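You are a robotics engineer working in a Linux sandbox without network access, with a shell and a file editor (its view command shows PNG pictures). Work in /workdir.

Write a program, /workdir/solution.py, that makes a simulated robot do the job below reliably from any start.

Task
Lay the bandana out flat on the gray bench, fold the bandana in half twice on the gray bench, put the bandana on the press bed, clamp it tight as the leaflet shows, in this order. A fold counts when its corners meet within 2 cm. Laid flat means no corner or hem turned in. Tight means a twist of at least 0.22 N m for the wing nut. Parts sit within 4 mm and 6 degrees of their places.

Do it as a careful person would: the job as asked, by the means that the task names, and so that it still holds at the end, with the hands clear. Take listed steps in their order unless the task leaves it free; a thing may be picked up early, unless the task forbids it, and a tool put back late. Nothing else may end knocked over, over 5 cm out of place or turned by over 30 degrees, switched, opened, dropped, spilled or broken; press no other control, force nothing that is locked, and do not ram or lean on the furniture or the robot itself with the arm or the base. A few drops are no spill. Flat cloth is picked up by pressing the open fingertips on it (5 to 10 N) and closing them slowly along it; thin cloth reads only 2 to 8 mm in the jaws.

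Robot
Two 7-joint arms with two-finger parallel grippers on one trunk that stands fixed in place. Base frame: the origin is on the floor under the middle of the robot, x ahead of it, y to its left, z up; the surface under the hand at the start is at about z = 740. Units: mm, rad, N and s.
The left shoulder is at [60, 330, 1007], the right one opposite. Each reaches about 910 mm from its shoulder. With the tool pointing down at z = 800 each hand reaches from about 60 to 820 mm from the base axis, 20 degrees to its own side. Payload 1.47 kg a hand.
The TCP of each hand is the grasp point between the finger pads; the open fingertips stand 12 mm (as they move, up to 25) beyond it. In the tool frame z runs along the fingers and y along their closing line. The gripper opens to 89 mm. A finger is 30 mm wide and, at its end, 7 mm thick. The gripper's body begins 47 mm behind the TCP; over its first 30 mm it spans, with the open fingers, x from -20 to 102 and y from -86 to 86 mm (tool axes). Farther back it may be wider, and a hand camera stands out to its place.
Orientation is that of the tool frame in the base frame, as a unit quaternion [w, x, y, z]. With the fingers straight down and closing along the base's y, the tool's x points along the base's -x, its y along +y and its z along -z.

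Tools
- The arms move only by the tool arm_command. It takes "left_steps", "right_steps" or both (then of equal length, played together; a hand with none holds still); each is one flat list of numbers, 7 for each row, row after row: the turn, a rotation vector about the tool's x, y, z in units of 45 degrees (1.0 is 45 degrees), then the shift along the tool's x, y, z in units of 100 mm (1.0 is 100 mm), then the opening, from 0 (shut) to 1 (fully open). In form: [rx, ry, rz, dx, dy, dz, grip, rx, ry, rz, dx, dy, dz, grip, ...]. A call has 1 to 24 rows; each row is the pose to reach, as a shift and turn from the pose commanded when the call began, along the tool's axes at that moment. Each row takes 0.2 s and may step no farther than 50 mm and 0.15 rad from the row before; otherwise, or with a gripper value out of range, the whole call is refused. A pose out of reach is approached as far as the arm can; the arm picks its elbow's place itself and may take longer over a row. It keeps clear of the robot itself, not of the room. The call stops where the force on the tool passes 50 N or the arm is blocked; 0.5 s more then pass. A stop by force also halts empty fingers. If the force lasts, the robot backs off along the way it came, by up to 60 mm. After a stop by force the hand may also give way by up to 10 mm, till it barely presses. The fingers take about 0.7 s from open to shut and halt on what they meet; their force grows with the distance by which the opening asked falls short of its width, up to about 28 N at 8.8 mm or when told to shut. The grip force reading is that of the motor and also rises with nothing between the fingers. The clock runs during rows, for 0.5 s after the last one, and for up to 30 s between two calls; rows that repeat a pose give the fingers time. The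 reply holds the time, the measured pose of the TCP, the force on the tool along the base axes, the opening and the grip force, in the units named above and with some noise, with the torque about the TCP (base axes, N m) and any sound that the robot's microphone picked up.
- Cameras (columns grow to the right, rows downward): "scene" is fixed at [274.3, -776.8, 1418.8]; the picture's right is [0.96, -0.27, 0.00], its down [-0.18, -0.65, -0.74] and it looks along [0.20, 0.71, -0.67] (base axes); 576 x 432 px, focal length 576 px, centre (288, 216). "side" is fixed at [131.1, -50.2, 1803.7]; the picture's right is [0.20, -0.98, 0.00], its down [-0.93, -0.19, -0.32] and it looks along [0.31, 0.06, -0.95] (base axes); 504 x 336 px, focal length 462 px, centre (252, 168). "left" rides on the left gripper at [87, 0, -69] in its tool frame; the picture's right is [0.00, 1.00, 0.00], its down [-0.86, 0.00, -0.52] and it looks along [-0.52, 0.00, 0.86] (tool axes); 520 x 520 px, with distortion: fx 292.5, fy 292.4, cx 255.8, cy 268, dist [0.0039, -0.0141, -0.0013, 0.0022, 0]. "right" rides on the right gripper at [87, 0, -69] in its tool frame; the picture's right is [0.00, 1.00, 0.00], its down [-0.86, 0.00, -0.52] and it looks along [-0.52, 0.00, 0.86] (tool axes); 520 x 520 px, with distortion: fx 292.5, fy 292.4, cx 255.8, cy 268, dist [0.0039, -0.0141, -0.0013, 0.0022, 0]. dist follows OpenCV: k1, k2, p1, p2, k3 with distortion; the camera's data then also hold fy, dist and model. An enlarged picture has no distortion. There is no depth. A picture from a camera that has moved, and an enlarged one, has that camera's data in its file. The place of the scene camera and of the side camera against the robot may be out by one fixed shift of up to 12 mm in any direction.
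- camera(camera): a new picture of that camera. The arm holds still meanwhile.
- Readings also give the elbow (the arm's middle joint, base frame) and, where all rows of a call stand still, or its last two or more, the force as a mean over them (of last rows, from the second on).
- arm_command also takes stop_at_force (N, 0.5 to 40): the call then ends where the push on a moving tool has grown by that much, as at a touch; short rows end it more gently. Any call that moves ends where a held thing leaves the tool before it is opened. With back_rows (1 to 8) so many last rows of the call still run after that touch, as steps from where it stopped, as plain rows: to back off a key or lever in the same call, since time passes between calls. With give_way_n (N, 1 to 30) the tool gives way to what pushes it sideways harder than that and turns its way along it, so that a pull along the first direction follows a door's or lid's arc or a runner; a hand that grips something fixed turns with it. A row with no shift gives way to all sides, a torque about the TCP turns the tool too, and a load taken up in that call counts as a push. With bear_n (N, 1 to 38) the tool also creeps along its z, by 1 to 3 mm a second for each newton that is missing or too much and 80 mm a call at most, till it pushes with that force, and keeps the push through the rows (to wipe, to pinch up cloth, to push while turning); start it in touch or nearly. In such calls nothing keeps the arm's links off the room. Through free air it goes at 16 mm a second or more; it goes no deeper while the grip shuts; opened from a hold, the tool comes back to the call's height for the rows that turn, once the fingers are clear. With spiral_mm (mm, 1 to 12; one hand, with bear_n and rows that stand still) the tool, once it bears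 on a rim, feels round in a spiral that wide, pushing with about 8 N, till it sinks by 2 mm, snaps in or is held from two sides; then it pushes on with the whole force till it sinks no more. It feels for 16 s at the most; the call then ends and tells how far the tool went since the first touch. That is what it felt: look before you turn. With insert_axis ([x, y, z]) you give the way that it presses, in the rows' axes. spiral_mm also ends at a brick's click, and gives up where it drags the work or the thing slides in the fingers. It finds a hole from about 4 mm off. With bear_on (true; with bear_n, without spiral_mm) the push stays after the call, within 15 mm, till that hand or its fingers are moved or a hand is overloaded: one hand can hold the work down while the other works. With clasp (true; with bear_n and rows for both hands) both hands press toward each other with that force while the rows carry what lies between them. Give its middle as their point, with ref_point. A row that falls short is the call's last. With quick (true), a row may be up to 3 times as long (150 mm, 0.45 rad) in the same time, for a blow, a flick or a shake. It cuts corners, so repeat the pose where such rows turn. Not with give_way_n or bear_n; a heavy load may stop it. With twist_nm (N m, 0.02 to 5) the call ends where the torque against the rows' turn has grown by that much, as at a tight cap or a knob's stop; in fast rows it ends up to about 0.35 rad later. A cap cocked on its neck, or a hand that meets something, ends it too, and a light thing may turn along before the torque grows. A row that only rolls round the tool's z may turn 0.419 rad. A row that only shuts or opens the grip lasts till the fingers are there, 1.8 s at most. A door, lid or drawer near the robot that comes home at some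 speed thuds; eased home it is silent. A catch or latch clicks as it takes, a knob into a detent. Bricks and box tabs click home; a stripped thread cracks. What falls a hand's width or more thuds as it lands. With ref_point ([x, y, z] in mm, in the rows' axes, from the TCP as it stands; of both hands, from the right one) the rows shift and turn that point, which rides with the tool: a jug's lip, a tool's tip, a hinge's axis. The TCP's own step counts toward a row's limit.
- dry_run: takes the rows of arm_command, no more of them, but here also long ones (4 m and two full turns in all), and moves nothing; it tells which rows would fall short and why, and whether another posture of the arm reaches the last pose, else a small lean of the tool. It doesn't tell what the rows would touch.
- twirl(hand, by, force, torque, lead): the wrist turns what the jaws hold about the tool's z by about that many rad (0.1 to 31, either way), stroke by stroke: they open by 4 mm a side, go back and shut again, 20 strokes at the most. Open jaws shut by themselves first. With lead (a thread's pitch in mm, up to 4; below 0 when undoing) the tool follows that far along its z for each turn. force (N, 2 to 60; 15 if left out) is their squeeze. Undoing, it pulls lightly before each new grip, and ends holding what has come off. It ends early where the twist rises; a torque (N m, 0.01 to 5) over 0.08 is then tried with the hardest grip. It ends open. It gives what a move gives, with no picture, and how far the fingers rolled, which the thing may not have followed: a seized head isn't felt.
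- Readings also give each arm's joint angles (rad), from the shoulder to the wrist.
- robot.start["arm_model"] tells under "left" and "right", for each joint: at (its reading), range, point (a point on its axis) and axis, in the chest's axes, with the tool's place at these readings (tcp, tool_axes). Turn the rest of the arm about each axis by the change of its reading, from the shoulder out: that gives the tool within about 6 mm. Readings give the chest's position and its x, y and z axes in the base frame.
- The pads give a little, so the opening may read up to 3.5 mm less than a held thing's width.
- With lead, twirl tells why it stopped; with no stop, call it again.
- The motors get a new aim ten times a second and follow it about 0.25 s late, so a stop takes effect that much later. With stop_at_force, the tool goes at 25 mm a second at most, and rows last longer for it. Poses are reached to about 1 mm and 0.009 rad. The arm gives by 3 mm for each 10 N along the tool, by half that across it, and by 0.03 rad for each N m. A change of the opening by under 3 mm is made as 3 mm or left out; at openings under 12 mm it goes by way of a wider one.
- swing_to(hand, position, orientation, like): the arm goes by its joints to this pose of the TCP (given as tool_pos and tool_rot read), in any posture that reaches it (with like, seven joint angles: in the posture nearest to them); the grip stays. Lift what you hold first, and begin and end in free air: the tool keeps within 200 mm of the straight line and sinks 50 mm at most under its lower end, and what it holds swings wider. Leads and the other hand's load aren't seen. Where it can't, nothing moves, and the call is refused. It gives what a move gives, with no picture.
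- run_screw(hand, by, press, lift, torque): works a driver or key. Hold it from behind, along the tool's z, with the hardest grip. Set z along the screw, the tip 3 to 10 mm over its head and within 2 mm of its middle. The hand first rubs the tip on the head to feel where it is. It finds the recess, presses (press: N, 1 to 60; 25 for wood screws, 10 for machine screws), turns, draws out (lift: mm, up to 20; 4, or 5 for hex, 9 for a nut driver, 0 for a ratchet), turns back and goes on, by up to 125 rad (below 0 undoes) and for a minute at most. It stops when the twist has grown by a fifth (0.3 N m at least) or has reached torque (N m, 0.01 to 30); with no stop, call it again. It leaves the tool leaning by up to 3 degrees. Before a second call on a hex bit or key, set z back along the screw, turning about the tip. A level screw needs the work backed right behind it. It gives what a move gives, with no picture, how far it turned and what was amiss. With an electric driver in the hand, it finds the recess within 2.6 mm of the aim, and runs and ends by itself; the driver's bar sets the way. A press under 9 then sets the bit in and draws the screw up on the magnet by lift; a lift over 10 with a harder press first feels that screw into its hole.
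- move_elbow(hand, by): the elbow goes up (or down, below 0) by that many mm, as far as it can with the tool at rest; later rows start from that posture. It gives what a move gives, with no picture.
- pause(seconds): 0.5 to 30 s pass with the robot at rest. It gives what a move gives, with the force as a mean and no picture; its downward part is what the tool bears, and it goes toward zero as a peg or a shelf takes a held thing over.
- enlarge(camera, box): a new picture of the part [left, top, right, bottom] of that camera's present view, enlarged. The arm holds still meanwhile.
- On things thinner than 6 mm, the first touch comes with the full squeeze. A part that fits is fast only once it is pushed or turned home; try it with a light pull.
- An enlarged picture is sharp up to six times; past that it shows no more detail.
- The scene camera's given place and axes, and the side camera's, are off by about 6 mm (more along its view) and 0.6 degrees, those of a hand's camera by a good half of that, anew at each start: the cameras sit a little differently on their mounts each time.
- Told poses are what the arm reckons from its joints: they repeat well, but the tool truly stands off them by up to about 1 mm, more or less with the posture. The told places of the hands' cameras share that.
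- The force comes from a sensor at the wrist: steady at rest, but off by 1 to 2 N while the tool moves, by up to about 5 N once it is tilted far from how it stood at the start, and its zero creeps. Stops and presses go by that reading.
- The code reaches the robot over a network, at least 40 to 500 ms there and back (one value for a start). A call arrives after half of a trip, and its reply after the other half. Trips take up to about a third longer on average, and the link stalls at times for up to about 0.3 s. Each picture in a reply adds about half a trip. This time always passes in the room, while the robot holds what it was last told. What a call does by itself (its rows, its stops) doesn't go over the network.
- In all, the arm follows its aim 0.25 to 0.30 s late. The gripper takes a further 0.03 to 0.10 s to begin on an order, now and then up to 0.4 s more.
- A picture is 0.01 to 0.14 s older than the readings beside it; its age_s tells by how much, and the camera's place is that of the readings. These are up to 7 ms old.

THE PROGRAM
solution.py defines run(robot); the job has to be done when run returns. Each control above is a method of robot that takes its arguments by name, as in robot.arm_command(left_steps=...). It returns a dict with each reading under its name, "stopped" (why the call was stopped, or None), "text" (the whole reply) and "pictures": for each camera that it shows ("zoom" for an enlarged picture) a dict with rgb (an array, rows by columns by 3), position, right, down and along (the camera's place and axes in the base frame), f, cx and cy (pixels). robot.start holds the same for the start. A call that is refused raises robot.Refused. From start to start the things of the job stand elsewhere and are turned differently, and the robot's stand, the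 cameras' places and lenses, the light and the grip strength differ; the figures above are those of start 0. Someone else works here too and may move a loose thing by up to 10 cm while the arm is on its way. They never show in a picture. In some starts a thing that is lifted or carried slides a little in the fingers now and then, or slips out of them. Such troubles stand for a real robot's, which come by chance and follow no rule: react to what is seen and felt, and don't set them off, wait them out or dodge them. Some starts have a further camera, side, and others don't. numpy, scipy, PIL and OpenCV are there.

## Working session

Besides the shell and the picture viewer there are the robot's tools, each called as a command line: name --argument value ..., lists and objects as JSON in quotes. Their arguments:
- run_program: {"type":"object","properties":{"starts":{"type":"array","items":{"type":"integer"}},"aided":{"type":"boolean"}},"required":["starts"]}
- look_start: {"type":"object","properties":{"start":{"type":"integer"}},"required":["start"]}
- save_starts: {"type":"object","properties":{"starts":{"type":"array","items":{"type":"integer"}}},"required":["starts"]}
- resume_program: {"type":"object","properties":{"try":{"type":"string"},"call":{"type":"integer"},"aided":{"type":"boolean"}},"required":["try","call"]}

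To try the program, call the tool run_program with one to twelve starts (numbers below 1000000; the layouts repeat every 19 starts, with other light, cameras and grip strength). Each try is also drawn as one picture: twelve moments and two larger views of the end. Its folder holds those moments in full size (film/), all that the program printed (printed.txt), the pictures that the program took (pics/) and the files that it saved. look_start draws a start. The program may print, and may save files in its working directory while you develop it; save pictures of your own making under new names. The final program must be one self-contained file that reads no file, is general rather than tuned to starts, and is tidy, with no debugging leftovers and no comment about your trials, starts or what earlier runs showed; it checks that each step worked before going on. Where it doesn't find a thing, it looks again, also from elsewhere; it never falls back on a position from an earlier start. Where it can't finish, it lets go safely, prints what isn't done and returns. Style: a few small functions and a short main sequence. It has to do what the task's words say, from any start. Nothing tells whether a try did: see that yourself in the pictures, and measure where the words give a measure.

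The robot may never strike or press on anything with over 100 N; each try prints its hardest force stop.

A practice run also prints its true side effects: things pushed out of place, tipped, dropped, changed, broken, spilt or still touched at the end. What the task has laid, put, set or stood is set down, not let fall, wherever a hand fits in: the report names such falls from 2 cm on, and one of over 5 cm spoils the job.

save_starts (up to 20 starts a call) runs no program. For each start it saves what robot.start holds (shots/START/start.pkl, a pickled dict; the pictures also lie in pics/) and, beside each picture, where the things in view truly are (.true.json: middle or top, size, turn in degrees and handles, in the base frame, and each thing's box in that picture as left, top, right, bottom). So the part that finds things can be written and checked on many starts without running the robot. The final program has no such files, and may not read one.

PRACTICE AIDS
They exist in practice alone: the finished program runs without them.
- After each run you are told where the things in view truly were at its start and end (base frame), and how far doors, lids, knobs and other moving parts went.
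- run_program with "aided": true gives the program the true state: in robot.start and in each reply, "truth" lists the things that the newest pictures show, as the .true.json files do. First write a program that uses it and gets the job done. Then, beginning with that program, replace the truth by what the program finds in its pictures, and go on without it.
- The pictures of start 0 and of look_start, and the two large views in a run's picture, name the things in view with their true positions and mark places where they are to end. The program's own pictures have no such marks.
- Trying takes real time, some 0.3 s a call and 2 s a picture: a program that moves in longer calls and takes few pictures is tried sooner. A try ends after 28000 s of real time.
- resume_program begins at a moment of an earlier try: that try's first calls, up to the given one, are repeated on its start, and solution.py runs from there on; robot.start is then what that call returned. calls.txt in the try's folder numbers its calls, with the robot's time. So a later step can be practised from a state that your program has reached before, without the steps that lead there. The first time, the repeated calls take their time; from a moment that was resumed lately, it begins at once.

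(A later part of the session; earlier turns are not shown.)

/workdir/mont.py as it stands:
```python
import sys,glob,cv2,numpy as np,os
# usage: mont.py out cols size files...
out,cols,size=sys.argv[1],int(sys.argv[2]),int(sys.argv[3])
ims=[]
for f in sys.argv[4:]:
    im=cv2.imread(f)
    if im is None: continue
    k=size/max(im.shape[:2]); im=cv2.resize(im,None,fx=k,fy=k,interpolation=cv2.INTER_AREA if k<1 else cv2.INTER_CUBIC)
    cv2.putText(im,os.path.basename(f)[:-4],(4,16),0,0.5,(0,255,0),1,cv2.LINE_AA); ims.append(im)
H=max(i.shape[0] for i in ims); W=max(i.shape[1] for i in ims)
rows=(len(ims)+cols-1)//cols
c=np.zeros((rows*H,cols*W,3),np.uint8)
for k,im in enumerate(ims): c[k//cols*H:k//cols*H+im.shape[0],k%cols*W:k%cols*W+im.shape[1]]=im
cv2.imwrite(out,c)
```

```bash
cd /workdir; cat src/e_parts.py
```

```text
# ---------------------------------------------------------------- handling the parts

STUD_TOP, STUDS_APART, PITCH = 825.0, 280.0, 1.25
# Width between the jaws, height of the face that is looked at, and how high the fingertips grip over what the part lies on.
PARTS = {'collar': (22, 6, 0), 'plate': (14, 14, 1), 'puck': (38, 18, 2), 'bar': (28, 16, 3), 'washer': (24, 2, -5.5), 'nut': (16, 8, 0.5)}
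LONG = ('plate', 'bar')
POSTS = {'collar': 6, 'washer': 8}          # how high the parts board holds them
CORNER = 14.6                               # from the middle of a fingertip to its corner
# Where to look, from the middle of the press: the parts board and all round it, the free bench, and the press.
TILES = [(x, y) for x in (-130, 50, 230) for y in (570, 730, 890)] + [(x, y) for x in (-120, 70) for y in (400, 230, 60, -110)]
WIDE_TILES = [(0, 820), (0, 650), (0, 480), (0, 280), (0, 0)]


def square(xy, z, half):
    return [[xy[0] + a * half, xy[1] + b * half, z] for a in (-1, 1) for b in (-1, 1)]


def likely(plan, kind):
    """Where a plan has the colour of a kind of part."""
    if kind == 'collar':
        return cv2.blur(plan.light, (25, 25)) < 0.75 * cv2.blur(plan.light, (81, 81))
    if kind in ('washer', 'nut'):
        return plan.seen
    wood = plan.warmth > np.median(plan.warmth[plan.seen]) + 0.15
    return morph(morph(wood, cv2.MORPH_CLOSE, int(25 * plan.scale) | 1), cv2.MORPH_ERODE, int((50 if kind == 'plate' else 8) * plan.scale) | 1)


class Shop:
    """Finds the press's parts and moves them: the left hand fetches them to a spot between the arms, the right one mounts them."""

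    def __init__(self, arms, press):
        self.arms, self.press = arms, press
        self.spot = np.array([min(press[0] - 30, 470), press[1] + 260])
        self.studs, self.mounted, self.posts = [], [], []
        self.busy, self.under, self.top = None, 0.0, BED

    def rest(self, h):
        return pose(self.press + [-40, 195 + 455 * SIDE[h]], 900, 135 * SIDE[h] + 45, 40)

    def hop(self, h, goal, clear=820.0):
        """Goes up, across on the robot's side of the leaflet, and down, while the other hand makes room."""
        arms, other = self.arms, HANDS[h == 'left']
        legs = self.route(h, goal, clear)
        if self.busy != h:
            away = self.route(other, self.rest(other), 880)
            legs = away[:-2] + [{**leg, **away[-1]} for leg in legs]
        self.busy = h
        if not arms.travel(*legs, turn=7):
            raise Trouble('a hand was stopped on its way')
        arms.straighten()

    def route(self, h, goal, clear):
        now, lane = self.arms.at[h], self.press[0] - 10
        z = max(now[2], goal[2], clear)
        legs = [but(now, z=z), but(goal, z=z), goal]
        if abs(now[1] - goal[1]) > 120 or abs(now[3] - goal[3]) > 30 and max(now[0], goal[0]) > lane + 160:
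            legs[1:1] = [but(p, xy=[min(p[0], lane), p[1]]) for p in legs[:2]]
        return [{h: p} for p, before in zip(legs, [now + 2] + legs) if norm(p - before) > 1 or p is goal]

    def facing(self, h, xy, z):
        """The yaw from which a hand looks at a place."""
        yaws = (180, 270) if h == 'left' else (-90, -180)
        return min(yaws, key=lambda y: abs(self.arms.chain[h].leaning(pose(xy + 110 * way(y), z, y, 0))[4:6]).sum())

    def closer(self, h, kind, xy, z, yaw=None):
        """Fits a part's outline from straight above; None if it is not there."""
        for _ in range(3):
            turn = self.facing(h, xy, z + 66) if yaw is None else yaw
            self.hop(h, pose(xy + 87 * way(turn), z + 66, turn, 40), 845 if xy[1] < self.press[1] + 120 else 0)
            plan = Plan(self.arms.close_up(h, square(xy, z, 32), 0), xy, 38, z, 3 if kind == 'nut' else 6)
            match = Match(plan, kind, sizes=(0.955, 1.005) if kind == 'nut' else (0.96, 1.0, 1.04))
            match.plan, match.z = plan, z
            log('CLOSER', h, kind, '%.2f' % match.score, match.xy, 'off %.1f' % norm(match.xy - xy), match.angle, [s is match.shape for s in SHAPES[kind]].index(True), match.size)
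            if match.score < (0.36 if kind == 'nut' else 0.55) or kind == 'nut' and z < 800 and match.is_post(plan):
                return None
            if norm(match.xy - xy) < (11 if kind == 'nut' else 7) or yaw is not None:
                return match
            xy = match.xy

    def calibrate(self, h, kind, xy, z):
        """Looks at a round thing from opposite sides, which shows how the camera sits on the hand; returns its place."""
        for _ in range(3):
            views = [self.closer(h, kind, xy, z, yaw * SIDE[h]) for yaw in ((90, 270) if h == 'left' else (270, 90))]
            if all(views) and norm(views[0].xy - views[1].xy) < 24:
                xy = (views[0].xy + views[1].xy) / 2
                self.arms.lens_shift[h] += self.arms.rot[h].T @ np.r_[xy - views[1].xy, 0]
                log('CALIBRATED', h, xy, self.arms.lens_shift[h])
                return xy
        raise Trouble('a camera could not be checked')

    def calibrate_left(self):
        collar = self.search('collar', self.press + [-85, 685])[1]
        self.calibrate('left', 'collar', collar.xy, collar.z)

    def examine(self, h, kind, xy, angle=0.0, floor=BENCH):
        """A close look at a part that lies about here; a long part is placed by its two holes."""
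        z = floor + PARTS[kind][1]
        if kind not in LONG:
            return self.closer(h, kind, xy, z)
        ends = []
        for s in (-1, 1):
            ends.append(self.closer(h, 'hole', xy + s * STUDS_APART / 2 * way(angle), z))
            if not ends[-1]:
                return None
        if abs(norm(ends[1].xy - ends[0].xy) - STUDS_APART) < 5:
            ends[0].xy, ends[0].angle = (ends[0].xy + ends[1].xy) / 2, heading(ends[1].xy - ends[0].xy)
            return ends[0]

    def scan(self, h, kind, xy):
        """Looks for a part round a place."""
        long, rel = kind in LONG, xy - self.press
        floor = BENCH + ((4 if kind == 'nut' else 12) if rel[1] > 480 else 0 if rel[1] > 120 else 16)
        z, half = floor + PARTS[kind][1], 280 if long else 125
        self.hop(h, view_pose(xy, 430, 270 * SIDE[h], 40) if long else view_pose(xy, 330, self.facing(h, xy, 960), 40))
        plan = Plan(self.arms.close_up(h, square(xy, z, half - 5), 0), xy, half, z, 0.4 if long else 1.6)
        x, y = np.moveaxis(plan.grid - self.press, 2, 0)
        allowed = likely(plan, kind) & (x > -212) & ((x < 185) | (y > 480) | (y < 0))
        for place in self.mounted * (not long):
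            allowed &= np.linalg.norm(plan.grid - place, axis=2) > 22
        for _ in range(5 if kind == 'nut' else 3):
            match = Match(plan, kind, allowed)
            log('TILE', kind, rel, '%.2f' % match.score, match.xy, match.angle)
            if match.score < (0.3 if kind == 'nut' else 0.36):
                return None
            detail = plan if long else Plan(self.arms.close_up(h, square(match.xy, z, 30), 0), match.xy, 34, z, 3)
            check = match if long else Match(detail, kind)
            log('CHECK', '%.2f' % check.score)
            if check.score > 0.38 and not check.is_post(detail) if kind == 'nut' else check.score > 0.48:
                return self.examine(h, kind, match.xy, match.angle, floor)
            allowed &= np.linalg.norm(plan.grid - match.xy, axis=2) > 15

    def search(self, kind, hint):
        """Looks for a part where it is expected and then ever farther off; returns the hand that found it, and the part."""
        tiles = sorted(self.press + (WIDE_TILES if kind in LONG else TILES), key=lambda xy: norm(xy - hint))
        for xy in [np.clip(hint, self.press + [-130, -110], self.press + [230 if hint[1] > self.press[1] + 560 else 70, 890]), *tiles, *tiles[:4]]:
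            h = HANDS[int(xy[1] < self.press[1] + 200)]
            part = self.scan(h, kind, xy)
            if part:
                return h, part
        raise Missing('no %s is to be seen' % kind)

    def free_grip(self, h, kind, part, tried):
        """The place and yaw at which the open fingers find the most room beside a part."""
        arms, width = self.arms, 44 if kind == 'nut' else PARTS[kind][0]
        if kind in LONG:
            return pose(part.xy, part.z, nearest(part.angle, 180 * SIDE[h]), width + 14)
        plan, (low, high), options = part.plan, arms.yaw_range(h, part.xy), []
        clutter = abs(np.log(plan.light / np.median(plan.light[plan.seen]))) * 0.7 + abs(plan.warmth - np.median(plan.warmth[plan.seen]))
        finger = np.array([[a, s * (width / 2 + b)] for a in np.linspace(-16, 16, 9) for b in (2, 7, 13) for s in (-1, 1)])
        usual = 270 if part.xy[0] > self.press[0] + 130 and kind == 'nut' else 180
        for yaw in (y * SIDE[h] for y in range(90, 315, 15) if low < y * SIDE[h] < high):
            p = pose(part.xy, part.z, yaw, width + 12)
            index = plan.index(part.xy + finger @ [way(yaw), way(yaw + 90)])
            cost = 20 * np.maximum(clutter[index] * plan.seen[index] - 0.3, 0).mean() + abs(arms.chain[h].leaning(p)[5]) / 3
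            options.append((cost + abs(abs(yaw) - usual) / 150 + sum(abs(nearest(yaw, y) - y) < 40 for y in tried), p))
        return min(options, key=lambda o: o[0])[1]

    def pick(self, h, kind, grip, height=20.0, post=0.0):
        """Feels for what the part lies on, grips it and lifts it."""
        arms, (width, _, over) = self.arms, PARTS[kind]
        upright, aslant = way(abs(grip[4]))
        self.hop(h, but(grip, dz=height), grip[2] + 45)
        arms.touch(h, height + 35, step=2.5)
        floor = arms.at[h][2] - CORNER * aslant + rise(grip[6]) * upright - 1
        post *= floor > BENCH + 5
        p = but(grip, z=floor + max(post + over, 0) + CORNER * aslant + 0.7 - rise(width) * upright)
        arms.play([{h: but(p, grip=w)} for w in (grip[6], grip[6], grip[6] - 5, grip[6] - 10, 0, 0)])
        log('PICK', h, kind, 'floor %.1f' % floor, arms.at[h], arms.width[h], arms.force[h])
        self.check_hold(h, kind)
        self.under = arms.at[h][2] + 0.1 * arms.force[h][2] - floor - post + PARTS[kind][1] * (kind == 'plate')
        if post:
            self.posts.append(np.r_[grip[:2] - CORNER * axes(grip)[:2, 0] * (aslant > 0), floor + post])
        arms.go(h, but(arms.at[h], dz=10), but(arms.at[h], dz=16 if kind == 'nut' else 36), step=13)
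        self.check_hold(h, kind)
        if kind == 'nut' and arms.force[h][2] < -2.2:
            self.mounted.append(grip[:2])
            self.let_off(h, 18)
            raise Trouble('what was gripped is too heavy for a nut')

    def check_hold(self, h, kind):
        width = self.arms.width[h]
        if not (12 < width < 44 if kind == 'nut' else abs(width - PARTS[kind][0]) < 3):
            raise Trouble('the %s is not in the hand' % kind)

    def let_off(self, h, depth=0.0):
        """Lowers whatever the hand holds till it stands, and lets go."""
        arms = self.arms
        if depth and arms.width[h] > 1:
            arms.touch(h, depth, step=2.5)
        width, p = arms.width[h], arms.at[h]
        arms.play([{h: but(p, grip=width + more, dz=dz)} for more, dz in ((4, 0), (12, 0), (12, 0), (12, 10), (12, 40))])

    def carry(self, h, place, yaw):
        low, high = self.arms.yaw_range(h, place)
        over_press = self.arms.at[h][1] < self.press[1] + 120
        self.hop(h, pose(place, BENCH + self.under + 12, np.clip(yaw, low + 10, high - 10), 0), over_press * (STUD_TOP + self.under + 10))
        self.let_off(h, 30)

    def stand_up(self, nut, yaw):
        """Takes a lying nut by its wing tips and tips the hand till the nut stands."""
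        arms, upright = self.arms, pose(self.spot, BENCH + 60, 70, 0)
        self.pick('left', 'nut', pose(nut.xy + 9 * way(nut.angle), nut.z, yaw, 50), 5)
        arms.go('left', but(arms.at['left'], z=upright[2]), upright, but(upright, tilt=-72), but(upright, tilt=-72, z=BENCH + 32), turn=7)
        self.let_off('left', 22)
        arms.go('left', but(upright, dz=30, grip=arms.at['left'][6]), turn=7)

    def bring(self, kind, hint, place, tried):
        """Finds a part and sets it down at a place on the free bench, a nut standing."""
        h, part = self.search(kind, hint)
        grip = self.free_grip(h, kind, part, tried)
        tried.append(grip[3])
        self.pick(h, kind, grip, post=POSTS.get(kind, 0) * (len(tried) == 1))
        self.carry(h, place, 180 * SIDE[h] if kind in LONG else grip[3] + (nearest(-70 - part.angle, 0, 360) if kind == 'nut' else 0))
        nut = kind == 'nut' and self.examine('left', kind, place)
        if nut and nut.shape is not STANDING:
            low, high = self.arms.yaw_range('left', nut.xy)
            yaw = nearest(nut.angle + 180, (low + high) / 2, 360)
            if low < yaw < high:
                self.stand_up(nut, yaw)

    def recover(self, kind):
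        """Sets down what a hand may still hold; returns where that hand is."""
        arms, h = self.arms, self.busy
        try:
            self.check_hold(h, kind)
            if arms.at[h][6] > 0:
                raise Trouble('the hand is open')
            self.carry(h, self.spot if arms.at[h][1] < self.press[1] + 120 else arms.at[h][:2], arms.at[h][3])
        except Trouble:
            self.let_off(h)
        return arms.at[h][:2].copy()

    def find_studs(self):
        """Looks at both studs anew, as the press shifts easily."""
        views = [self.closer('right', 'stud', xy, STUD_TOP) for xy in self.studs]
        if all(views) and abs(norm(views[0].xy - views[1].xy) - STUDS_APART) < 2:
            self.studs = [view.xy for view in views]
        log('STUDS', self.studs)

    def goal(self, end):
        return np.mean(self.studs, axis=0) if end is None else self.studs[end]

    def sits(self, kind, end, seat):
        """Whether a part is in its place on the press: rings are looked at, the rest is felt and pressed home."""
        if end is not None:
            ring = self.closer('right', kind, self.goal(end), seat + PARTS[kind][1])
            return bool(ring) and norm(ring.xy - self.goal(end)) < 3
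        top = seat + PARTS[kind][1] * (2 if kind == 'plate' else 1)
        self.hop('right', pose(self.goal(end), top + 25, -180, 0), 860)
        self.arms.touch('right', 32, 10)
        log('FELT', kind, top, self.arms.at['right'][2])
        self.top = self.arms.at['right'][2]
        return -3 < self.top - top < (9 if kind == 'plate' else 3.5)

    def fit(self, kind, hint, end=None, seat=None, place=None, there=False):
        """Has a part brought and, given a seat, mounts it on a stud or between them; after a miss or a slip it starts over."""
        place, hint, tried, upset = self.spot if place is None else place, self.press + hint, [], False
        for _ in range(16):
            try:
                if upset:
                    hint, upset = self.recover(kind), False
                    there = norm(hint - place) < 25
                    if seat and hint[1] < self.press[1] + 120 and self.sits(kind, end, seat):
                        break
                if kind == 'washer':
                    reach_over(self, hint, end, seat, tried)
                else:
                    if not there:
                        self.bring(kind, hint, place, tried)
                    if not seat:
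                        return
                    there, hint = False, place
                    part = self.examine('right', kind, place, floor=BENCH + 3 * (kind == 'nut'))
                    if not part or kind == 'nut' and part.shape is not STANDING:
                        continue
                    (start_nut if kind == 'nut' else slip_on)(self, kind, part, end, seat)
                if kind == 'nut' or self.sits(kind, end, seat):
                    break
                log('NOT SITTING')
                hint = self.goal(end)
            except Trouble as trouble:
                log('RECOVER', trouble, self.busy, self.arms.at[self.busy], self.arms.width[self.busy])
                upset = True
        else:
            raise Missing('the %s could not be mounted' % kind)
        self.mounted.append(self.goal(end))
        if kind != 'nut':
            self.find_studs()



# ---------------------------------------------------------------- building the press

PECKS = [np.zeros(2)] * 2 + [radius * way(angle + 45 * radius) for radius in (1, 2) for angle in (0, 180, 90, 270)]


def lower_on(shop, h, kind, aim, top, seat):
    """Lowers the held part over its pins, pecking round for the hole, and lets go."""
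    arms = shop.arms
    for k, offset in enumerate(PECKS):
        shop.hop(h, but(aim, xy=aim[:2] + offset, z=top + shop.under + 3, yaw=aim[3] + 0.25 * (k % 3 - 1) * (k > 1)), 0 if k else STUD_TOP + shop.under + 8)
        torque = arms.torque[h]
        stuck = arms.touch(h, 9, 4 if kind == 'washer' else 6, 1.5) or norm((arms.torque[h] - torque)[:2]) > 0.08 and kind in LONG
        log('PECK', kind, k, stuck, arms.at[h][:2] - aim[:2], '%.1f' % (arms.at[h][2] - shop.under - top), arms.force[h], (arms.torque[h] - torque).round(2).tolist(), arms.width[h])
        shop.check_hold(h, kind)
        if not stuck or arms.at[h][2] - shop.under < top - 4 and kind not in LONG:
            break
    else:
        raise Trouble('the %s does not go on' % kind)
    if kind != 'washer':
        arms.touch(h, arms.at[h][2] - shop.under - seat + 4, 10, 4.0)
        log('SEAT', kind, '%.1f %.1f' % (seat, arms.at[h][2] - shop.under), arms.force[h], arms.torque[h], arms.width[h])
        shop.check_hold(h, kind)
        if arms.at[h][2] - shop.under > seat + 8:
            raise Trouble('the %s does not go down' % kind)
    shop.let_off(h)


def slip_on(shop, kind, part, end, seat):
    """The right hand picks a part up and mounts it."""
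    yaw = heading(shop.studs[1] - shop.studs[0]) - 180 if end is None else -90
    shop.pick('right', kind, pose(part.xy, part.z, nearest(part.angle, yaw) if kind in LONG else yaw, PARTS[kind][0] + 10), 18 if kind == 'plate' else 3)
    lower_on(shop, 'right', kind, pose(shop.goal(end), 0, yaw, 0), seat + 14 if kind == 'puck' else STUD_TOP, seat)


def slanted(arms, xy, z, grip):
    """The pose in which the left hand points far out from its shoulder and has the low corners of its fingers at this place."""
    p = pose(xy, z, heading(xy - arms.chain['left'].shoulder[:2]) + 180, grip, -48)
    return but(p, xyz=p[:3] + CORNER * axes(p)[:, 0])


def lift_washer(shop, h, part, tried):
    """A washer that lies flat bears only the lightest squeeze; it is taken back to a post, or nearer to one."""
    arms, grip = shop.arms, shop.free_grip(h, 'washer', part, tried[-2:])
    opening, post = (23.4, 22.7)[len(tried) % 2], shop.posts[-1] if h == 'left' and shop.posts else np.r_[shop.spot, BENCH]
    tried.append(grip[3])
    shop.hop(h, but(grip, dz=8, grip=29), grip[2] + 45)
    arms.touch(h, 45, step=2)
    arms.play([{h: but(arms.at[h], grip=w)} for w in 4 * [29] + 3 * [opening]], bear_n=5)
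    arms.go(h, but(arms.at[h], dz=8), step=4)
    log('SOFT', h, opening, arms.width[h], arms.reply[h + '_finger_force'])
    if arms.width[h] > opening + 0.2:
        shop.hop(h, pose(post, post[2] + 8, grip[3], opening), max(arms.at[h][2] + 18, 775))
        arms.go(h, but(arms.at[h], z=post[2] + 0.5), step=2)
    arms.grip(h, 29, 29)


def reach_over(shop, hint, end, seat, tried):
    """Washers are too thin to be handed on, so the left hand takes one from its post to the stud, aiming by eye."""
    arms, stud = shop.arms, shop.goal(end)
    h, part = shop.search('washer', hint)
    post = next((p[2] - BENCH - 8 for p in shop.posts if norm(p[:2] - part.xy) < 4), 0 if tried else POSTS['washer'])
    if h == 'right' or not post:
        lift_washer(shop, h, part, tried)
        raise Trouble('the washer was not on a post')
    tried.append(180)
    arms.go('left', but(arms.at['left'], z=840))
    arms.swing('left', slanted(arms, part.xy, 820, 34))
    shop.pick('left', 'washer', slanted(arms, part.xy, part.z, 34), 5, post)
    held = stud - 24 * unit(stud - arms.chain['left'].shoulder[:2])
    for xy, z in ((shop.press + [0, 260], 860), (held, 860)):
        arms.swing('left', slanted(arms, xy, z, 0))
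        shop.check_hold('left', 'washer')
    arms.go('left', but(arms.at['left'], z=STUD_TOP + shop.under + 10))
    z = arms.at['left'][2] - shop.under + 2
    picture = arms.close_up('left', square(held, z, 18) + square(stud, STUD_TOP, 10), 0)
    ring, pin = Match(Plan(picture, held, 20, z, 6), 'washer', sizes=(0.96, 1, 1.04)), Match(Plan(picture, stud, 12, STUD_TOP, 6), 'stud', sizes=(0.96, 1.04))
    log('AIM', '%.2f %.2f' % (ring.score, pin.score), ring.xy - held, pin.xy - stud, ring.size, arms.at['left'])
    shift = pin.xy - ring.xy if min(ring.score, pin.score) > 0.4 else stud - held
    lower_on(shop, 'left', 'washer', but(arms.at['left'], xy=arms.at['left'][:2] + shift), STUD_TOP, seat)
    arms.go('left', but(arms.at['left'], z=880))
    arms.swing('left', slanted(arms, shop.press + [0, 260], 880, 40))
    arms.swing('left', shop.rest('left'))


def turn_nut(arms, strokes, torque, step, sinking):
    """Turns the nut between the open fingers by half turns; tells whether its twist reached the torque."""
    turn, back = [(0, 1, 0, 22), (0, 1, 0, 0), (180, step, 0, 0)], [(0, 1, sinking, 22), (0, 1, 0, 48), (-180, 23, 0, 48)]
    for k in range(strokes):
        if not (arms.twist('right', turn + back, twist_nm=torque) if step > 20 else arms.twist('right', turn, twist_nm=torque) and arms.twist('right', back)):
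            log('STOPPED', k, arms.at['right'], arms.force['right'], arms.torque['right'].round(3).tolist(), arms.width['right'], arms.reply['stopped'])
            break
    else:
        k = None
    arms.play([{'right': but(arms.at['right'], grip=w, dz=dz)} for w, dz in ((max(22, arms.at['right'][6]), 0), (48, 0), (48, 0), (48, 35))])
    return k is not None


def start_nut(shop, kind, nut, end, seat):
    """Picks a standing nut up, starts it on a stud and runs it down to just over its seat."""
    arms = shop.arms
    shop.pick('right', kind, pose(nut.xy, nut.z, nearest(nut.angle + 90, -110), 28), 12)
    shop.hop('right', pose(shop.goal(end), STUD_TOP + shop.under + 3, -40, 0), STUD_TOP + shop.under + 10)
    arms.touch('right', 12, 3, 1.0)
    log('NUT touch', arms.at['right'], shop.under, arms.force['right'])
    arms.twist('right', [(0, 1, 0, 0)] * 4 + [(250, 15, 0, 0)], bear_n=4, twist_nm=0.15)
    log('NUT first', arms.at['right'], arms.force['right'], arms.torque['right'], arms.reply['stopped'])
    shop.check_hold('right', kind)
    if arms.at['right'][2] - shop.under > STUD_TOP - 4:
        raise Trouble('the nut does not go on')
    arms.twist('right', [(0, 1, -1, 22), (0, 1, 0, 48), (-180, 23, 0, 48)])
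    turn_nut(arms, int((STUD_TOP - 8 - seat) / PITCH * 2), 0.12, 23, PITCH / 2)


def tighten(shop, end, seat, torque):
    """Looks how a nut's wings stand, and turns it on till it resists with a torque."""
    nut = shop.closer('right', 'nut', shop.goal(end), seat + 12)
    if not nut or nut.shape is not STANDING or norm(nut.xy - shop.goal(end)) > 6:
        raise Trouble('a nut is not on its stud')
    grip = pose((nut.xy + shop.goal(end)) / 2, seat + 2.5, nearest(nut.angle + 90, -110), 48)
    shop.hop('right', grip, 860)
    if not turn_nut(shop.arms, 14, torque, 9, 0):
        raise Trouble('a nut does not get tight')


def set_up(arms):
    """Finds the press and its studs, and checks how the cameras sit on the hands."""
    for h in HANDS:
        arms.swing(h, pose((420, 300 * SIDE[h]), 1050, 180 * SIDE[h], WIDE))
    press, angle = persist(find_press, arms)
    shop = Shop(arms, press)
    shop.studs = [persist(shop.calibrate, 'right', 'stud', press + s * STUDS_APART / 2 * way(angle), STUD_TOP) for s in (-1, 1)]
    persist(shop.calibrate_left)
    arms.go('left', but(arms.at['left'], z=900))
    shop.busy = None
    return shop


def build_press(shop):
    """Collars, plate, puck, bar, washers and nuts, in the leaflet's order; the nuts are tightened in turn."""
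    press = shop.press
    shop.fit('plate', [0, 615])
    for end in (0, 1):
        shop.fit('collar', [0, 685], end, BED, press + [-130, 180])
    shop.fit('plate', [0, 260], None, BED + 7, there=True)
    shop.fit('puck', [-125, 555], None, shop.top - 14)
    shop.fit('bar', [0, 750], None, shop.top + 0.5)
    for end in (0, 1):
        shop.fit('washer', [115, 555], end, shop.top)
    shop.sits('bar', None, shop.top - 16)
    seat = shop.top + 2
    for end, hint in enumerate(([-130, 650], [230, 650])):
        shop.fit('nut', hint, end, seat)
    for end, torque in ((1, 0.1), (0, 0.3), (1, 0.3), (0, 0.3)):
        persist(tighten, shop, end, seat, torque)
```

```bash
cd /workdir; for s in 5 9; do echo == $s; tail -12 runs/034_start$s/printed.txt | cut -c1-200; grep -E "SHEET|TROUBLE|CORNERS|free" runs/034_start$s/log.txt | cut -c1-220 | tail -14; done
```

```text
== 5
exception, see log
SHEET box 218 141 area 0.174 short [25. 18. 27. 33.] sides [200. 117. 216. 113.] skew 110 wave 26
CORNERS look [[399, 208, 751], [509, 167, 741], [604, 75, 741], [489, 162, 788]] d01 118 d23 152 d03 108 d12 132 max 245 top 817 open 0.19 [513 151 763]
SHEET box 307 146 area 0.317 short [ 5. 17. 17.  1.] sides [278.  91. 299. 128.] skew 54 wave 27
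CORNERS look [[305, 149, 741], [388, 156, 741], [499, 42, 741], [479, 39, 753]] d01 83 d23 24 d03 206 d12 159 max 222 top 802 open 0.32 [462  96 752]
SHEET box 293 172 area 0.328 short [18.  1.  0.  1.] sides [272.  66. 260. 166.] skew 20 wave 22
CORNERS look [[515, 227, 741], [500, 149, 741], [596, -27, 743], [617, 65, 757]] d01 79 d23 95 d03 192 d12 200 max 267 top 781 open 0.35 [605 105 751]
SHEET box 308 295 area 0.541 short [  0. 165.  12.  11.] sides [284. 266. 313. 289.] skew 31 wave 136
CORNERS look [[560, 162, 741], [291, 248, 741], [228, 9, 759], [345, 29, 782]] d01 282 d23 121 d03 256 d12 248 max 366 top 782 open 0.55 [346 105 749]
SHEET box 326 322 area 0.673 short [ 19.   2. 129.  15.] sides [273. 303. 325. 330.] skew 28 wave 121
CORNERS look [[660, 292, 741], [385, 157, 741], [495, -37, 749], [522, 26, 741]] d01 306 d23 69 d03 300 d12 223 max 368 top 767 open 0.67 [544  92 745]
SHEET box 325 324 area 0.903 short [ 2.  7. 21.  3.] sides [292. 303. 322. 319.] skew 17 wave 9
CORNERS look [[256, 259, 741], [294, -27, 741], [576, -34, 763], [559, 283, 742]] d01 289 d23 318 d03 304 d12 283 max 434 top 763 open 0.90 [417 111 743]
SHEET box 332 331 area 0.975 short [2. 3. 3. 5.] sides [324. 317. 325. 326.] skew 8 wave 5
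CORNERS look [[311, 293, 741], [309, -34, 741], [642, -32, 743], [644, 282, 742]] d01 327 d23 314 d03 333 d12 333 max 464 top 752 open 0.98 [474 128 742]
== 9
exception, see log
free 209.0 240 659.0 [ 432.9 -184.5]
SHEET box 203 146 area 0.179 short [ 9.  5. 10. 69.] sides [142. 101. 237. 203.] skew 156 wave 44
CORNERS look [[270, 156, 751], [372, 153, 741], [500, 115, 741], [340, 163, 778]] d01 103 d23 171 d03 75 d12 134 max 234 top 805 open 0.18 [384 149 761]
SHEET box 337 200 area 0.427 short [31. 37. 18.  6.] sides [381. 240. 139. 215.] skew 31 wave 35
CORNERS look [[281, 130, 741], [431, 221, 741], [462, 26, 741], [425, 28, 755]] d01 175 d23 40 d03 177 d12 197 max 209 top 787 open 0.42 [464 107 751]
SHEET box 332 323 area 0.615 short [  6. 166.   0.  25.] sides [293. 264. 313. 301.] skew 77 wave 141
CORNERS look [[397, 312, 757], [547, 85, 741], [325, -45, 741], [439, 23, 746]] d01 273 d23 133 d03 292 d12 257 max 365 top 775 open 0.60 [395  78 745]
SHEET box 329 327 area 0.824 short [0. 3. 0. 4.] sides [248. 315. 300. 306.] skew 18 wave 32
CORNERS look [[634, 249, 747], [593, -52, 741], [316, -80, 741], [350, 245, 741]] d01 304 d23 327 d03 284 d12 278 max 458 top 770 open 0.82 [472  90 744]
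SHEET box 338 320 area 0.888 short [3. 9. 1. 2.] sides [326. 321. 333. 268.] skew 15 wave 8
CORNERS look [[582, -30, 745], [275, -20, 741], [314, 269, 741], [543, 299, 741]] d01 307 d23 231 d03 331 d12 292 max 417 top 765 open 0.85 [403 120 743]
SHEET box 340 338 area 1.022 short [3. 4. 2. 4.] sides [339. 330. 327. 336.] skew 0 wave 6
CORNERS look [[624, -40, 742], [295, -20, 741], [312, 313, 741], [646, 286, 741]] d01 330 d23 335 d03 327 d12 333 max 471 top 750 open 0.98 [469 136 741]
```

```bash
cd /workdir; for s in 5 9; do echo == $s; tail -22 runs/034_start$s/log.txt | cut -c1-200; done
```

```text
== 5
                                      ~~~~~~~~~^^^^^^^^^^^^^^^^^^^^^^
  File "solution.py", line 712, in fold_once
    if not grips or not pinch(arms, grips, sheet.middle):
                        ~~~~~^^^^^^^^^^^^^^^^^^^^^^^^^^^
  File "solution.py", line 502, in pinch
    arms.travel({h: but(p, z=floor + 110) for h, p in goals.items()}, {h: but(p, z=floor + 18) for h, p in goals.items()})
    ~~~~~~~~~~~^^^^^^^^^^^^^^^^^^^^^^^^^^^^^^^^^^^^^^^^^^^^^^^^^^^^^^^^^^^^^^^^^^^^^^^^^^^^^^^^^^^^^^^^^^^^^^^^^^^^^^^^^^^
  File "solution.py", line 205, in travel
    return self.play([{h: self.chain[h].leaning(p) for h, p in row.items()} for row in rows], **options)
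           ~~~~~~~~~^^^^^^^^^^^^^^^^^^^^^^^^^^^^^^^^^^^^^^^^^^^^^^^^^^^^^^^^^^^^^^^^^^^^^^^^^^^^^^^^^^^^
  File "solution.py", line 187, in play
    reply = self.robot.arm_command(**steps, **options)
  File "solution.py", line 1313, in call
    try: r = getattr(s.r, name)(**kw)
             ~~~~~~~~~~~~~~~~~~^^^^^^
           ~~~~~~~~~~~~^^
Refused: row 14 steps farther than a row can; nothing moved

== 9
                                      ~~~~~~~~~^^^^^^^^^^^^^^^^^^^^^^
  File "solution.py", line 712, in fold_once
    if not grips or not pinch(arms, grips, sheet.middle):
                        ~~~~~^^^^^^^^^^^^^^^^^^^^^^^^^^^
  File "solution.py", line 502, in pinch
    arms.travel({h: but(p, z=floor + 110) for h, p in goals.items()}, {h: but(p, z=floor + 18) for h, p in goals.items()})
    ~~~~~~~~~~~^^^^^^^^^^^^^^^^^^^^^^^^^^^^^^^^^^^^^^^^^^^^^^^^^^^^^^^^^^^^^^^^^^^^^^^^^^^^^^^^^^^^^^^^^^^^^^^^^^^^^^^^^^^
  File "solution.py", line 205, in travel
    return self.play([{h: self.chain[h].leaning(p) for h, p in row.items()} for row in rows], **options)
           ~~~~~~~~~^^^^^^^^^^^^^^^^^^^^^^^^^^^^^^^^^^^^^^^^^^^^^^^^^^^^^^^^^^^^^^^^^^^^^^^^^^^^^^^^^^^^
  File "solution.py", line 187, in play
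    reply = self.robot.arm_command(**steps, **options)
  File "solution.py", line 1313, in call
    try: r = getattr(s.r, name)(**kw)
             ~~~~~~~~~~~~~~~~~~^^^^^^
           ~~~~~~~~~~~~^^
Refused: row 14 steps farther than a row can; nothing moved
```

```bash
cd /workdir; for s in 0 1 11 2 4; do echo == $s; grep -E "VAR|SHEET|TROUBLE|CORNERS (fold|bit|tow|bed|hang|shut)|free|BITE|RESULT" runs/034_start$s/log.txt | cut -c1-200 ; done
```

```text
== 0
VAR {'lift': 90, 'bite': 38, 'slope': 7}
free 216.0 240 622.0 [ 432.5 -334.3]
SHEET box 188 145 area 0.171 short [11. 18.  5. 30.] sides [156. 126. 181. 151.] skew 74 wave 16
SHEET box 274 163 area 0.286 short [ 3. 42. 13. 12.] sides [234. 139. 279.  91.] skew 2 wave 32
SHEET box 328 253 area 0.562 short [  3.   5.  36. 118.] sides [329. 271. 320. 232.] skew 9 wave 101
SHEET box 333 333 area 0.992 short [1. 6. 4. 3.] sides [334. 323. 328. 330.] skew 6 wave 3
CORNERS hang [[584, 115, 775], [578, 116, 777], [251, 124, 775], [254, 118, 775]] d01 6 d23 7 d03 330 d12 327 max 333 top 943 open 0.09 [421 124 852]
SHEET box 336 170 area 0.506 short [4. 1. 6. 3.] sides [329. 168. 336. 170.] skew 3 wave 7
CORNERS fold1 [[590, 52, 744], [585, 54, 744], [254, 56, 742], [256, 54, 741]] d01 5 d23 3 d03 334 d12 331 max 336 top 750 open 0.51 [424 -23 742]
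RESULT {'left': 4.0, 'right': 2.8} 16.31713779844165
CORNERS shut [[555, 16, 742], [548, 19, 742], [301, 21, 742], [302, 18, 741]] d01 8 d23 3 d03 253 d12 247 max 254 top 842 open 0.34 [430 -46 763]
CORNERS hang [[253, 40, 799], [252, 37, 812], [224, 50, 809], [232, 47, 805]] d01 13 d23 9 d03 23 d12 31 max 32 top 965 open 0.09 [279 -19 870]
SHEET box 171 171 area 0.254 short [3. 1. 9. 5.] sides [164. 158. 172. 172.] skew 5 wave 5
CORNERS fold2 [[354, 59, 741], [396, 67, 741], [349, 68, 743], [359, 66, 742]] d01 43 d23 10 d03 9 d12 47 max 47 top 760 open 0.26 [425 -21 747]
CORNERS bitten [[356, 57, 743], [396, 67, 741], [356, 63, 749], [361, 64, 745]] d01 41 d23 6 d03 9 d12 41 max 41 top 776 open 0.24 [429 -23 745]
BITE 2.8
CORNERS towed [[443, -214, 760], [462, -221, 758], [439, -216, 766], [442, -215, 763]] d01 20 d23 4 d03 3 d12 25 max 25 top 793 open 0.26 [ 438 -326  760]
CORNERS bed [[445, -215, 760], [464, -223, 758], [440, -218, 766], [444, -216, 763]] d01 21 d23 5 d03 3 d12 26 max 26 top 774 open 0.27 [ 439 -329  760]
== 1
VAR {'lift': 90, 'bite': 30, 'slope': 10}
free 206.0 240 644.0 [ 432.8 -235.5]
SHEET box 190 135 area 0.175 short [ 2. 14.  0. 41.] sides [150.  88. 197. 179.] skew 113 wave 22
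SHEET box 349 134 area 0.280 short [30.  3.  0. 12.] sides [319.   7. 336. 123.] skew 29 wave 46
SHEET box 366 189 area 0.387 short [ 21.  22. 115.  23.] sides [376. 187. 397.  54.] skew 13 wave 93
SHEET box 335 333 area 0.843 short [ 3. 50.  2. 12.] sides [274. 307. 315. 326.] skew 4 wave 42
SHEET box 339 336 area 1.017 short [3. 1. 1. 4.] sides [334. 326. 337. 330.] skew 5 wave 5
CORNERS hang [[263, 216, 773], [595, 226, 775], [598, 192, 780], [269, 214, 775]] d01 332 d23 330 d03 7 d12 34 max 336 top 942 open 0.11 [429 222 851]
SHEET box 339 172 area 0.524 short [4. 4. 3. 0.] sides [336. 171. 339. 171.] skew 4 wave 2
CORNERS fold1 [[262, 153, 741], [594, 155, 745], [596, 151, 744], [266, 152, 741]] d01 332 d23 330 d03 4 d12 5 max 334 top 750 open 0.49 [429  75 742]
RESULT {'left': 4.3, 'right': 2.7} 19.33770260849738
CORNERS shut [[301, 117, 741], [559, 112, 743], [563, 108, 742], [301, 109, 741]] d01 258 d23 262 d03 8 d12 6 max 262 top 843 open 0.35 [429  50 763]
CORNERS hang [[245, 174, 815], [286, 136, 803], [281, 138, 794], [269, 157, 801]] d01 57 d23 24 d03 33 d12 10 max 57 top 964 open 0.09 [282  80 868]
SHEET box 176 168 area 0.254 short [9. 1. 7. 4.] sides [170. 156. 171. 169.] skew 6 wave 5
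CORNERS fold2 [[353, 170, 741], [360, 137, 741], [351, 137, 741], [346, 149, 741]] d01 34 d23 13 d03 22 d12 9 max 34 top 765 open 0.25 [425  80 748]
CORNERS bitten [[361, 161, 741], [365, 134, 741], [356, 135, 741], [351, 144, 741]] d01 27 d23 10 d03 20 d12 9 max 27 top 774 open 0.24 [431  75 747]
BITE 2.7
CORNERS towed [[447, -128, 760], [450, -125, 758], [441, -127, 758], [437, -126, 760]] d01 5 d23 5 d03 10 d12 9 max 13 top 788 open 0.25 [ 443 -235  763]
CORNERS bed [[446, -128, 760], [450, -125, 758], [441, -126, 758], [436, -126, 760]] d01 5 d23 5 d03 10 d12 9 max 14 top 778 open 0.25 [ 444 -236  762]
== 11
VAR {'lift': 90, 'bite': 30, 'slope': 10}
free 303.0 313.0 700 [ 532.8 -284.2]
SHEET box 202 149 area 0.179 short [ 2. 62.  6. 12.] sides [210. 189. 141. 132.] skew 152 wave 36
SHEET box 293 163 area 0.303 short [49. 35.  2. 24.] sides [316. 119. 271. 142.] skew 83 wave 54
SHEET box 358 138 area 0.315 short [ 9. 19. 11. 35.] sides [331.  47. 373.  94.] skew 67 wave 48
SHEET box 365 147 area 0.338 short [ 3. 56. 15. 36.] sides [333. 116. 391.  92.] skew 35 wave 43
SHEET box 401 200 area 0.477 short [119.  44.  22.  60.] sides [410. 115. 442. 203.] skew 15 wave 93
SHEET box 339 338 area 1.032 short [4. 2. 4. 0.] sides [334. 337. 334. 331.] skew 3 wave 2
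CORNERS hang [[687, 151, 786], [684, 170, 781], [349, 172, 774], [359, 155, 777]] d01 20 d23 20 d03 328 d12 335 max 339 top 948 open 0.12 [517 174 855]
SHEET box 341 171 area 0.526 short [2. 0. 3. 2.] sides [338. 167. 339. 167.] skew 1 wave 4
CORNERS fold1 [[684, 104, 741], [682, 106, 741], [346, 106, 741], [368, 89, 741]] d01 3 d23 28 d03 316 d12 336 max 338 top 749 open 0.53 [516  27 742]
RESULT {'left': 2.5, 'right': 2.2} 21.427647638287027
CORNERS shut [[658, 56, 741], [644, 59, 741], [383, 79, 744], [395, 57, 741]] d01 14 d23 25 d03 263 d12 262 max 276 top 843 open 0.37 [512   2 761]
CORNERS hang [[389, 101, 776], [411, 106, 813], [365, 118, 798], [388, 79, 791]] d01 43 d23 46 d03 27 d12 50 max 50 top 958 open 0.10 [366  25 858]
SHEET box 181 172 area 0.260 short [ 3. 19.  0. 25.] sides [168. 159. 187. 175.] skew 26 wave 16
CORNERS fold2 [[439, 111, 745], [455, 121, 741], [433, 124, 741], [428, 88, 741]] d01 19 d23 36 d03 26 d12 22 max 43 top 769 open 0.25 [495  28 748]
CORNERS bitten [[439, 112, 750], [452, 122, 741], [433, 116, 750], [429, 92, 740]] d01 19 d23 26 d03 24 d12 22 max 38 top 774 open 0.24 [495  26 747]
BITE 2.9
CORNERS towed [[518, -174, 761], [535, -170, 758], [514, -179, 763], [492, -185, 758]] d01 18 d23 23 d03 28 d12 23 max 46 top 789 open 0.26 [ 526 -283  763]
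CORNERS bed [[521, -176, 760], [537, -175, 758], [514, -183, 769], [494, -188, 758]] d01 16 d23 23 d03 30 d12 27 max 45 top 780 open 0.27 [ 526 -288  762]
== 2
VAR {'lift': 90, 'bite': 38, 'slope': 10}
free 254.83333333333326 264.83333333333326 661.8333333333333 [ 482.8 -185.8]
SHEET box 192 138 area 0.169 short [ 2. 46.  2. 10.] sides [182. 154. 142. 153.] skew 133 wave 32
SHEET box 359 141 area 0.281 short [146.  12.  11.  34.] sides [483.  59. 366. 120.] skew 120 wave 129
SHEET box 335 244 area 0.434 short [  8.   5.  25. 180.] sides [334. 259. 335. 216.] skew 4 wave 154
SHEET box 330 329 area 0.824 short [2. 5. 1. 3.] sides [334. 312. 259. 281.] skew 14 wave 20
SHEET box 341 336 area 1.025 short [4. 3. 0. 1.] sides [336. 332. 334. 333.] skew 4 wave 5
CORNERS hang [[663, 278, 832], [610, 256, 741], [285, 288, 781], [334, 277, 775]] d01 108 d23 51 d03 334 d12 329 max 382 top 946 open 0.09 [471 277 855]
SHEET box 381 200 area 0.575 short [ 4. 17.  1.  3.] sides [359. 181. 324. 162.] skew 70 wave 25
CORNERS fold1 [[666, 146, 743], [580, 198, 741], [285, 196, 741], [334, 197, 741]] d01 101 d23 49 d03 336 d12 295 max 384 top 759 open 0.57 [473 121 743]
TROUBLE the first fold is not true
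SHEET box 382 201 area 0.577 short [ 3. 19.  1.  3.] sides [361. 181. 324. 163.] skew 70 wave 26
SHEET box 390 196 area 0.504 short [ 18.  28. 172.   2.] sides [387. 152. 488. 183.] skew 197 wave 151
SHEET box 409 203 area 0.515 short [70. 32. 27. 15.] sides [443. 272. 256.  99.] skew 81 wave 57
SHEET box 412 199 area 0.530 short [54. 19. 13. 48.] sides [446. 210. 312. 118.] skew 20 wave 41
SHEET box 324 157 area 0.298 short [13. 54. 19.  4.] sides [257. 172. 325.  64.] skew 70 wave 29
SHEET box 359 206 area 0.579 short [ 0.  8.  4. 14.] sides [307. 169. 337. 194.] skew 69 wave 18
SHEET box 337 336 area 0.956 short [3. 1. 4. 2.] sides [293. 324. 323. 330.] skew 43 wave 14
SHEET box 339 331 area 0.997 short [ 3.  3.  1. 23.] sides [330. 323. 328. 323.] skew 12 wave 6
SHEET box 338 332 area 0.991 short [ 1.  2.  2. 21.] sides [329. 324. 323. 322.] skew 13 wave 7
SHEET box 338 301 area 0.913 short [17.  1.  1.  3.] sides [333. 297. 334. 296.] skew 9 wave 4
== 4
VAR {'lift': 90, 'bite': 38, 'slope': 10}
free 201.0 240 668.0 [ 432.3 -235.4]
SHEET box 209 143 area 0.174 short [15. 34.  3. 10.] sides [235. 107. 175.  43.] skew 16 wave 39
SHEET box 344 162 area 0.320 short [ 1. 30. 42. 10.] sides [323. 225. 210. 156.] skew 196 wave 30
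SHEET box 357 289 area 0.746 short [ 1. 10.  4.  8.] sides [288. 246. 342. 260.] skew 54 wave 27
SHEET box 346 342 area 1.052 short [3. 4. 2. 3.] sides [338. 340. 341. 338.] skew 7 wave 6
CORNERS hang [[267, 207, 775], [276, 216, 776], [607, 223, 779], [601, 219, 775]] d01 13 d23 8 d03 334 d12 331 max 340 top 944 open 0.11 [435 223 853]
SHEET box 348 172 area 0.531 short [1. 1. 3. 4.] sides [342. 171. 343. 170.] skew 9 wave 4
CORNERS fold1 [[271, 155, 741], [273, 153, 742], [606, 153, 741], [597, 155, 741]] d01 3 d23 9 d03 326 d12 333 max 335 top 754 open 0.50 [434  75 742]
TROUBLE the first fold is not true
SHEET box 348 172 area 0.532 short [1. 1. 2. 4.] sides [343. 170. 343. 170.] skew 9 wave 4
SHEET box 311 167 area 0.303 short [ 3. 14. 19. 11.] sides [243. 192. 209. 136.] skew 174 wave 31
SHEET box 352 298 area 0.556 short [131. 123.  13.   7.] sides [352. 297. 352. 301.] skew 3 wave 105
SHEET box 342 332 area 0.895 short [5. 1. 1. 2.] sides [327. 287. 318. 273.] skew 76 wave 36
SHEET box 329 320 area 0.728 short [  0. 103.   6.   5.] sides [268. 322. 291. 296.] skew 41 wave 78
SHEET box 323 323 area 0.748 short [44. 44.  2.  3.] sides [268. 310. 311. 317.] skew 31 wave 43
SHEET box 338 317 area 0.897 short [6. 2. 8. 0.] sides [333. 300. 311. 299.] skew 10 wave 15
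SHEET box 341 337 area 0.956 short [16.  0.  6.  3.] sides [327. 304. 339. 339.] skew 24 wave 27
SHEET box 341 336 area 0.958 short [16.  0.  6.  3.] sides [325. 304. 340. 339.] skew 22 wave 27
SHEET box 343 291 area 0.863 short [ 6. 13.  3.  1.] sides [332. 282. 328. 264.] skew 13 wave 12
SHEET box 346 343 area 1.060 short [1. 4. 2. 4.] sides [334. 339. 342. 338.] skew 10 wave 6
```

```bash
cd /workdir; ls runs/034_start2/*.png | tr '\n' ' '; echo; python3 mont.py v/a.png 6 320 $(ls -v runs/034_start2/c*.png); grep -nE "PINCH|held|span" runs/034_start2/log.txt | cut -c1-150
```

```text
runs/034_start2/c034.png runs/034_start2/c044.png runs/034_start2/c057.png runs/034_start2/c072.png runs/034_start2/c085.png runs/034_start2/c102.png runs/034_start2/c106.png runs/034_start2/c119.png runs/034_start2/c132.png runs/034_start2/c145.png runs/034_start2/c161.png runs/034_start2/c174.png runs/034_start2/c187.png runs/034_start2/c202.png runs/034_start2/c210.png runs/034_start2/c223.png runs/034_start2/film.png runs/034_start2/p004.png runs/034_start2/p008.png runs/034_start2/p012.png runs/034_start2/p015.png runs/034_start2/p018.png runs/034_start2/p020.png runs/034_start2/p021.png runs/034_start2/p023.png runs/034_start2/p025.png runs/034_start2/p028.png runs/034_start2/p033.png runs/034_start2/p034.png runs/034_start2/p043.png runs/034_start2/p044.png runs/034_start2/p056.png runs/034_start2/p057.png runs/034_start2/p071.png runs/034_start2/p072.png runs/034_start2/p084.png runs/034_start2/p085.png runs/034_start2/p097.png runs/034_start2/p101.png runs/034_start2/p102.png runs/034_start2/p105.png runs/034_start2/p106.png runs/034_start2/p118.png runs/034_start2/p119.png runs/034_start2/p131.png runs/034_start2/p132.png runs/034_start2/p144.png runs/034_start2/p145.png runs/034_start2/p160.png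 runs/034_start2/p161.png runs/034_start2/p173.png runs/034_start2/p174.png runs/034_start2/p186.png runs/034_start2/p187.png runs/034_start2/p201.png runs/034_start2/p202.png runs/034_start2/p209.png runs/034_start2/p210.png runs/034_start2/p222.png runs/034_start2/p223.png 
54:PINCH 0 [(44, 2.0)]
67:PINCH 0 [(44, 5.6), (44, 7.6)]
71:span 334.2646065013152
86:PINCH 0 [(44, 2.0), (44, 2.0)]
90:span 298.9487769753363
105:PINCH 0 [(44, 2.0), (44, 2.0)]
109:span 301.4009000263114
123:PINCH 0 [(48, 2.0), (48, 0.0)]
127:PINCH 1 [(58, 0.0)]
131:PINCH 2 [(68, 8.4)]
134:held {'left': 2.0, 'right': 8.0}
154:PINCH 0 [(44, 5.6), (44, 6.0)]
158:span 315.79413524745183
172:PINCH 0 [(44, 4.8), (44, 3.6)]
176:span 318.09414311028047
190:PINCH 0 [(44, 2.8), (44, 3.6)]
194:span 305.45901704269977
208:PINCH 0 [(44, 0.0)]
212:PINCH 1 [(54, 0.0)]
216:PINCH 2 [(64, 3.2)]
229:PINCH 0 [(44, 12.5), (44, 5.2)]
233:span 291.8832348562862
247:PINCH 0 [(44, 2.0), (44, 2.0)]
251:span 294.9295041484169
265:PINCH 0 [(44, 2.0), (44, 2.0)]
269:span 299.34768573511303
296:PINCH 0 [(44, 2.0), (44, 2.0)]
300:span 298.60304980445113
314:PINCH 0 [(44, 2.0), (44, 4.1)]
318:span 271.0084752510978
336:    lay_down(yard, span, yaws, ahead[0])
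```

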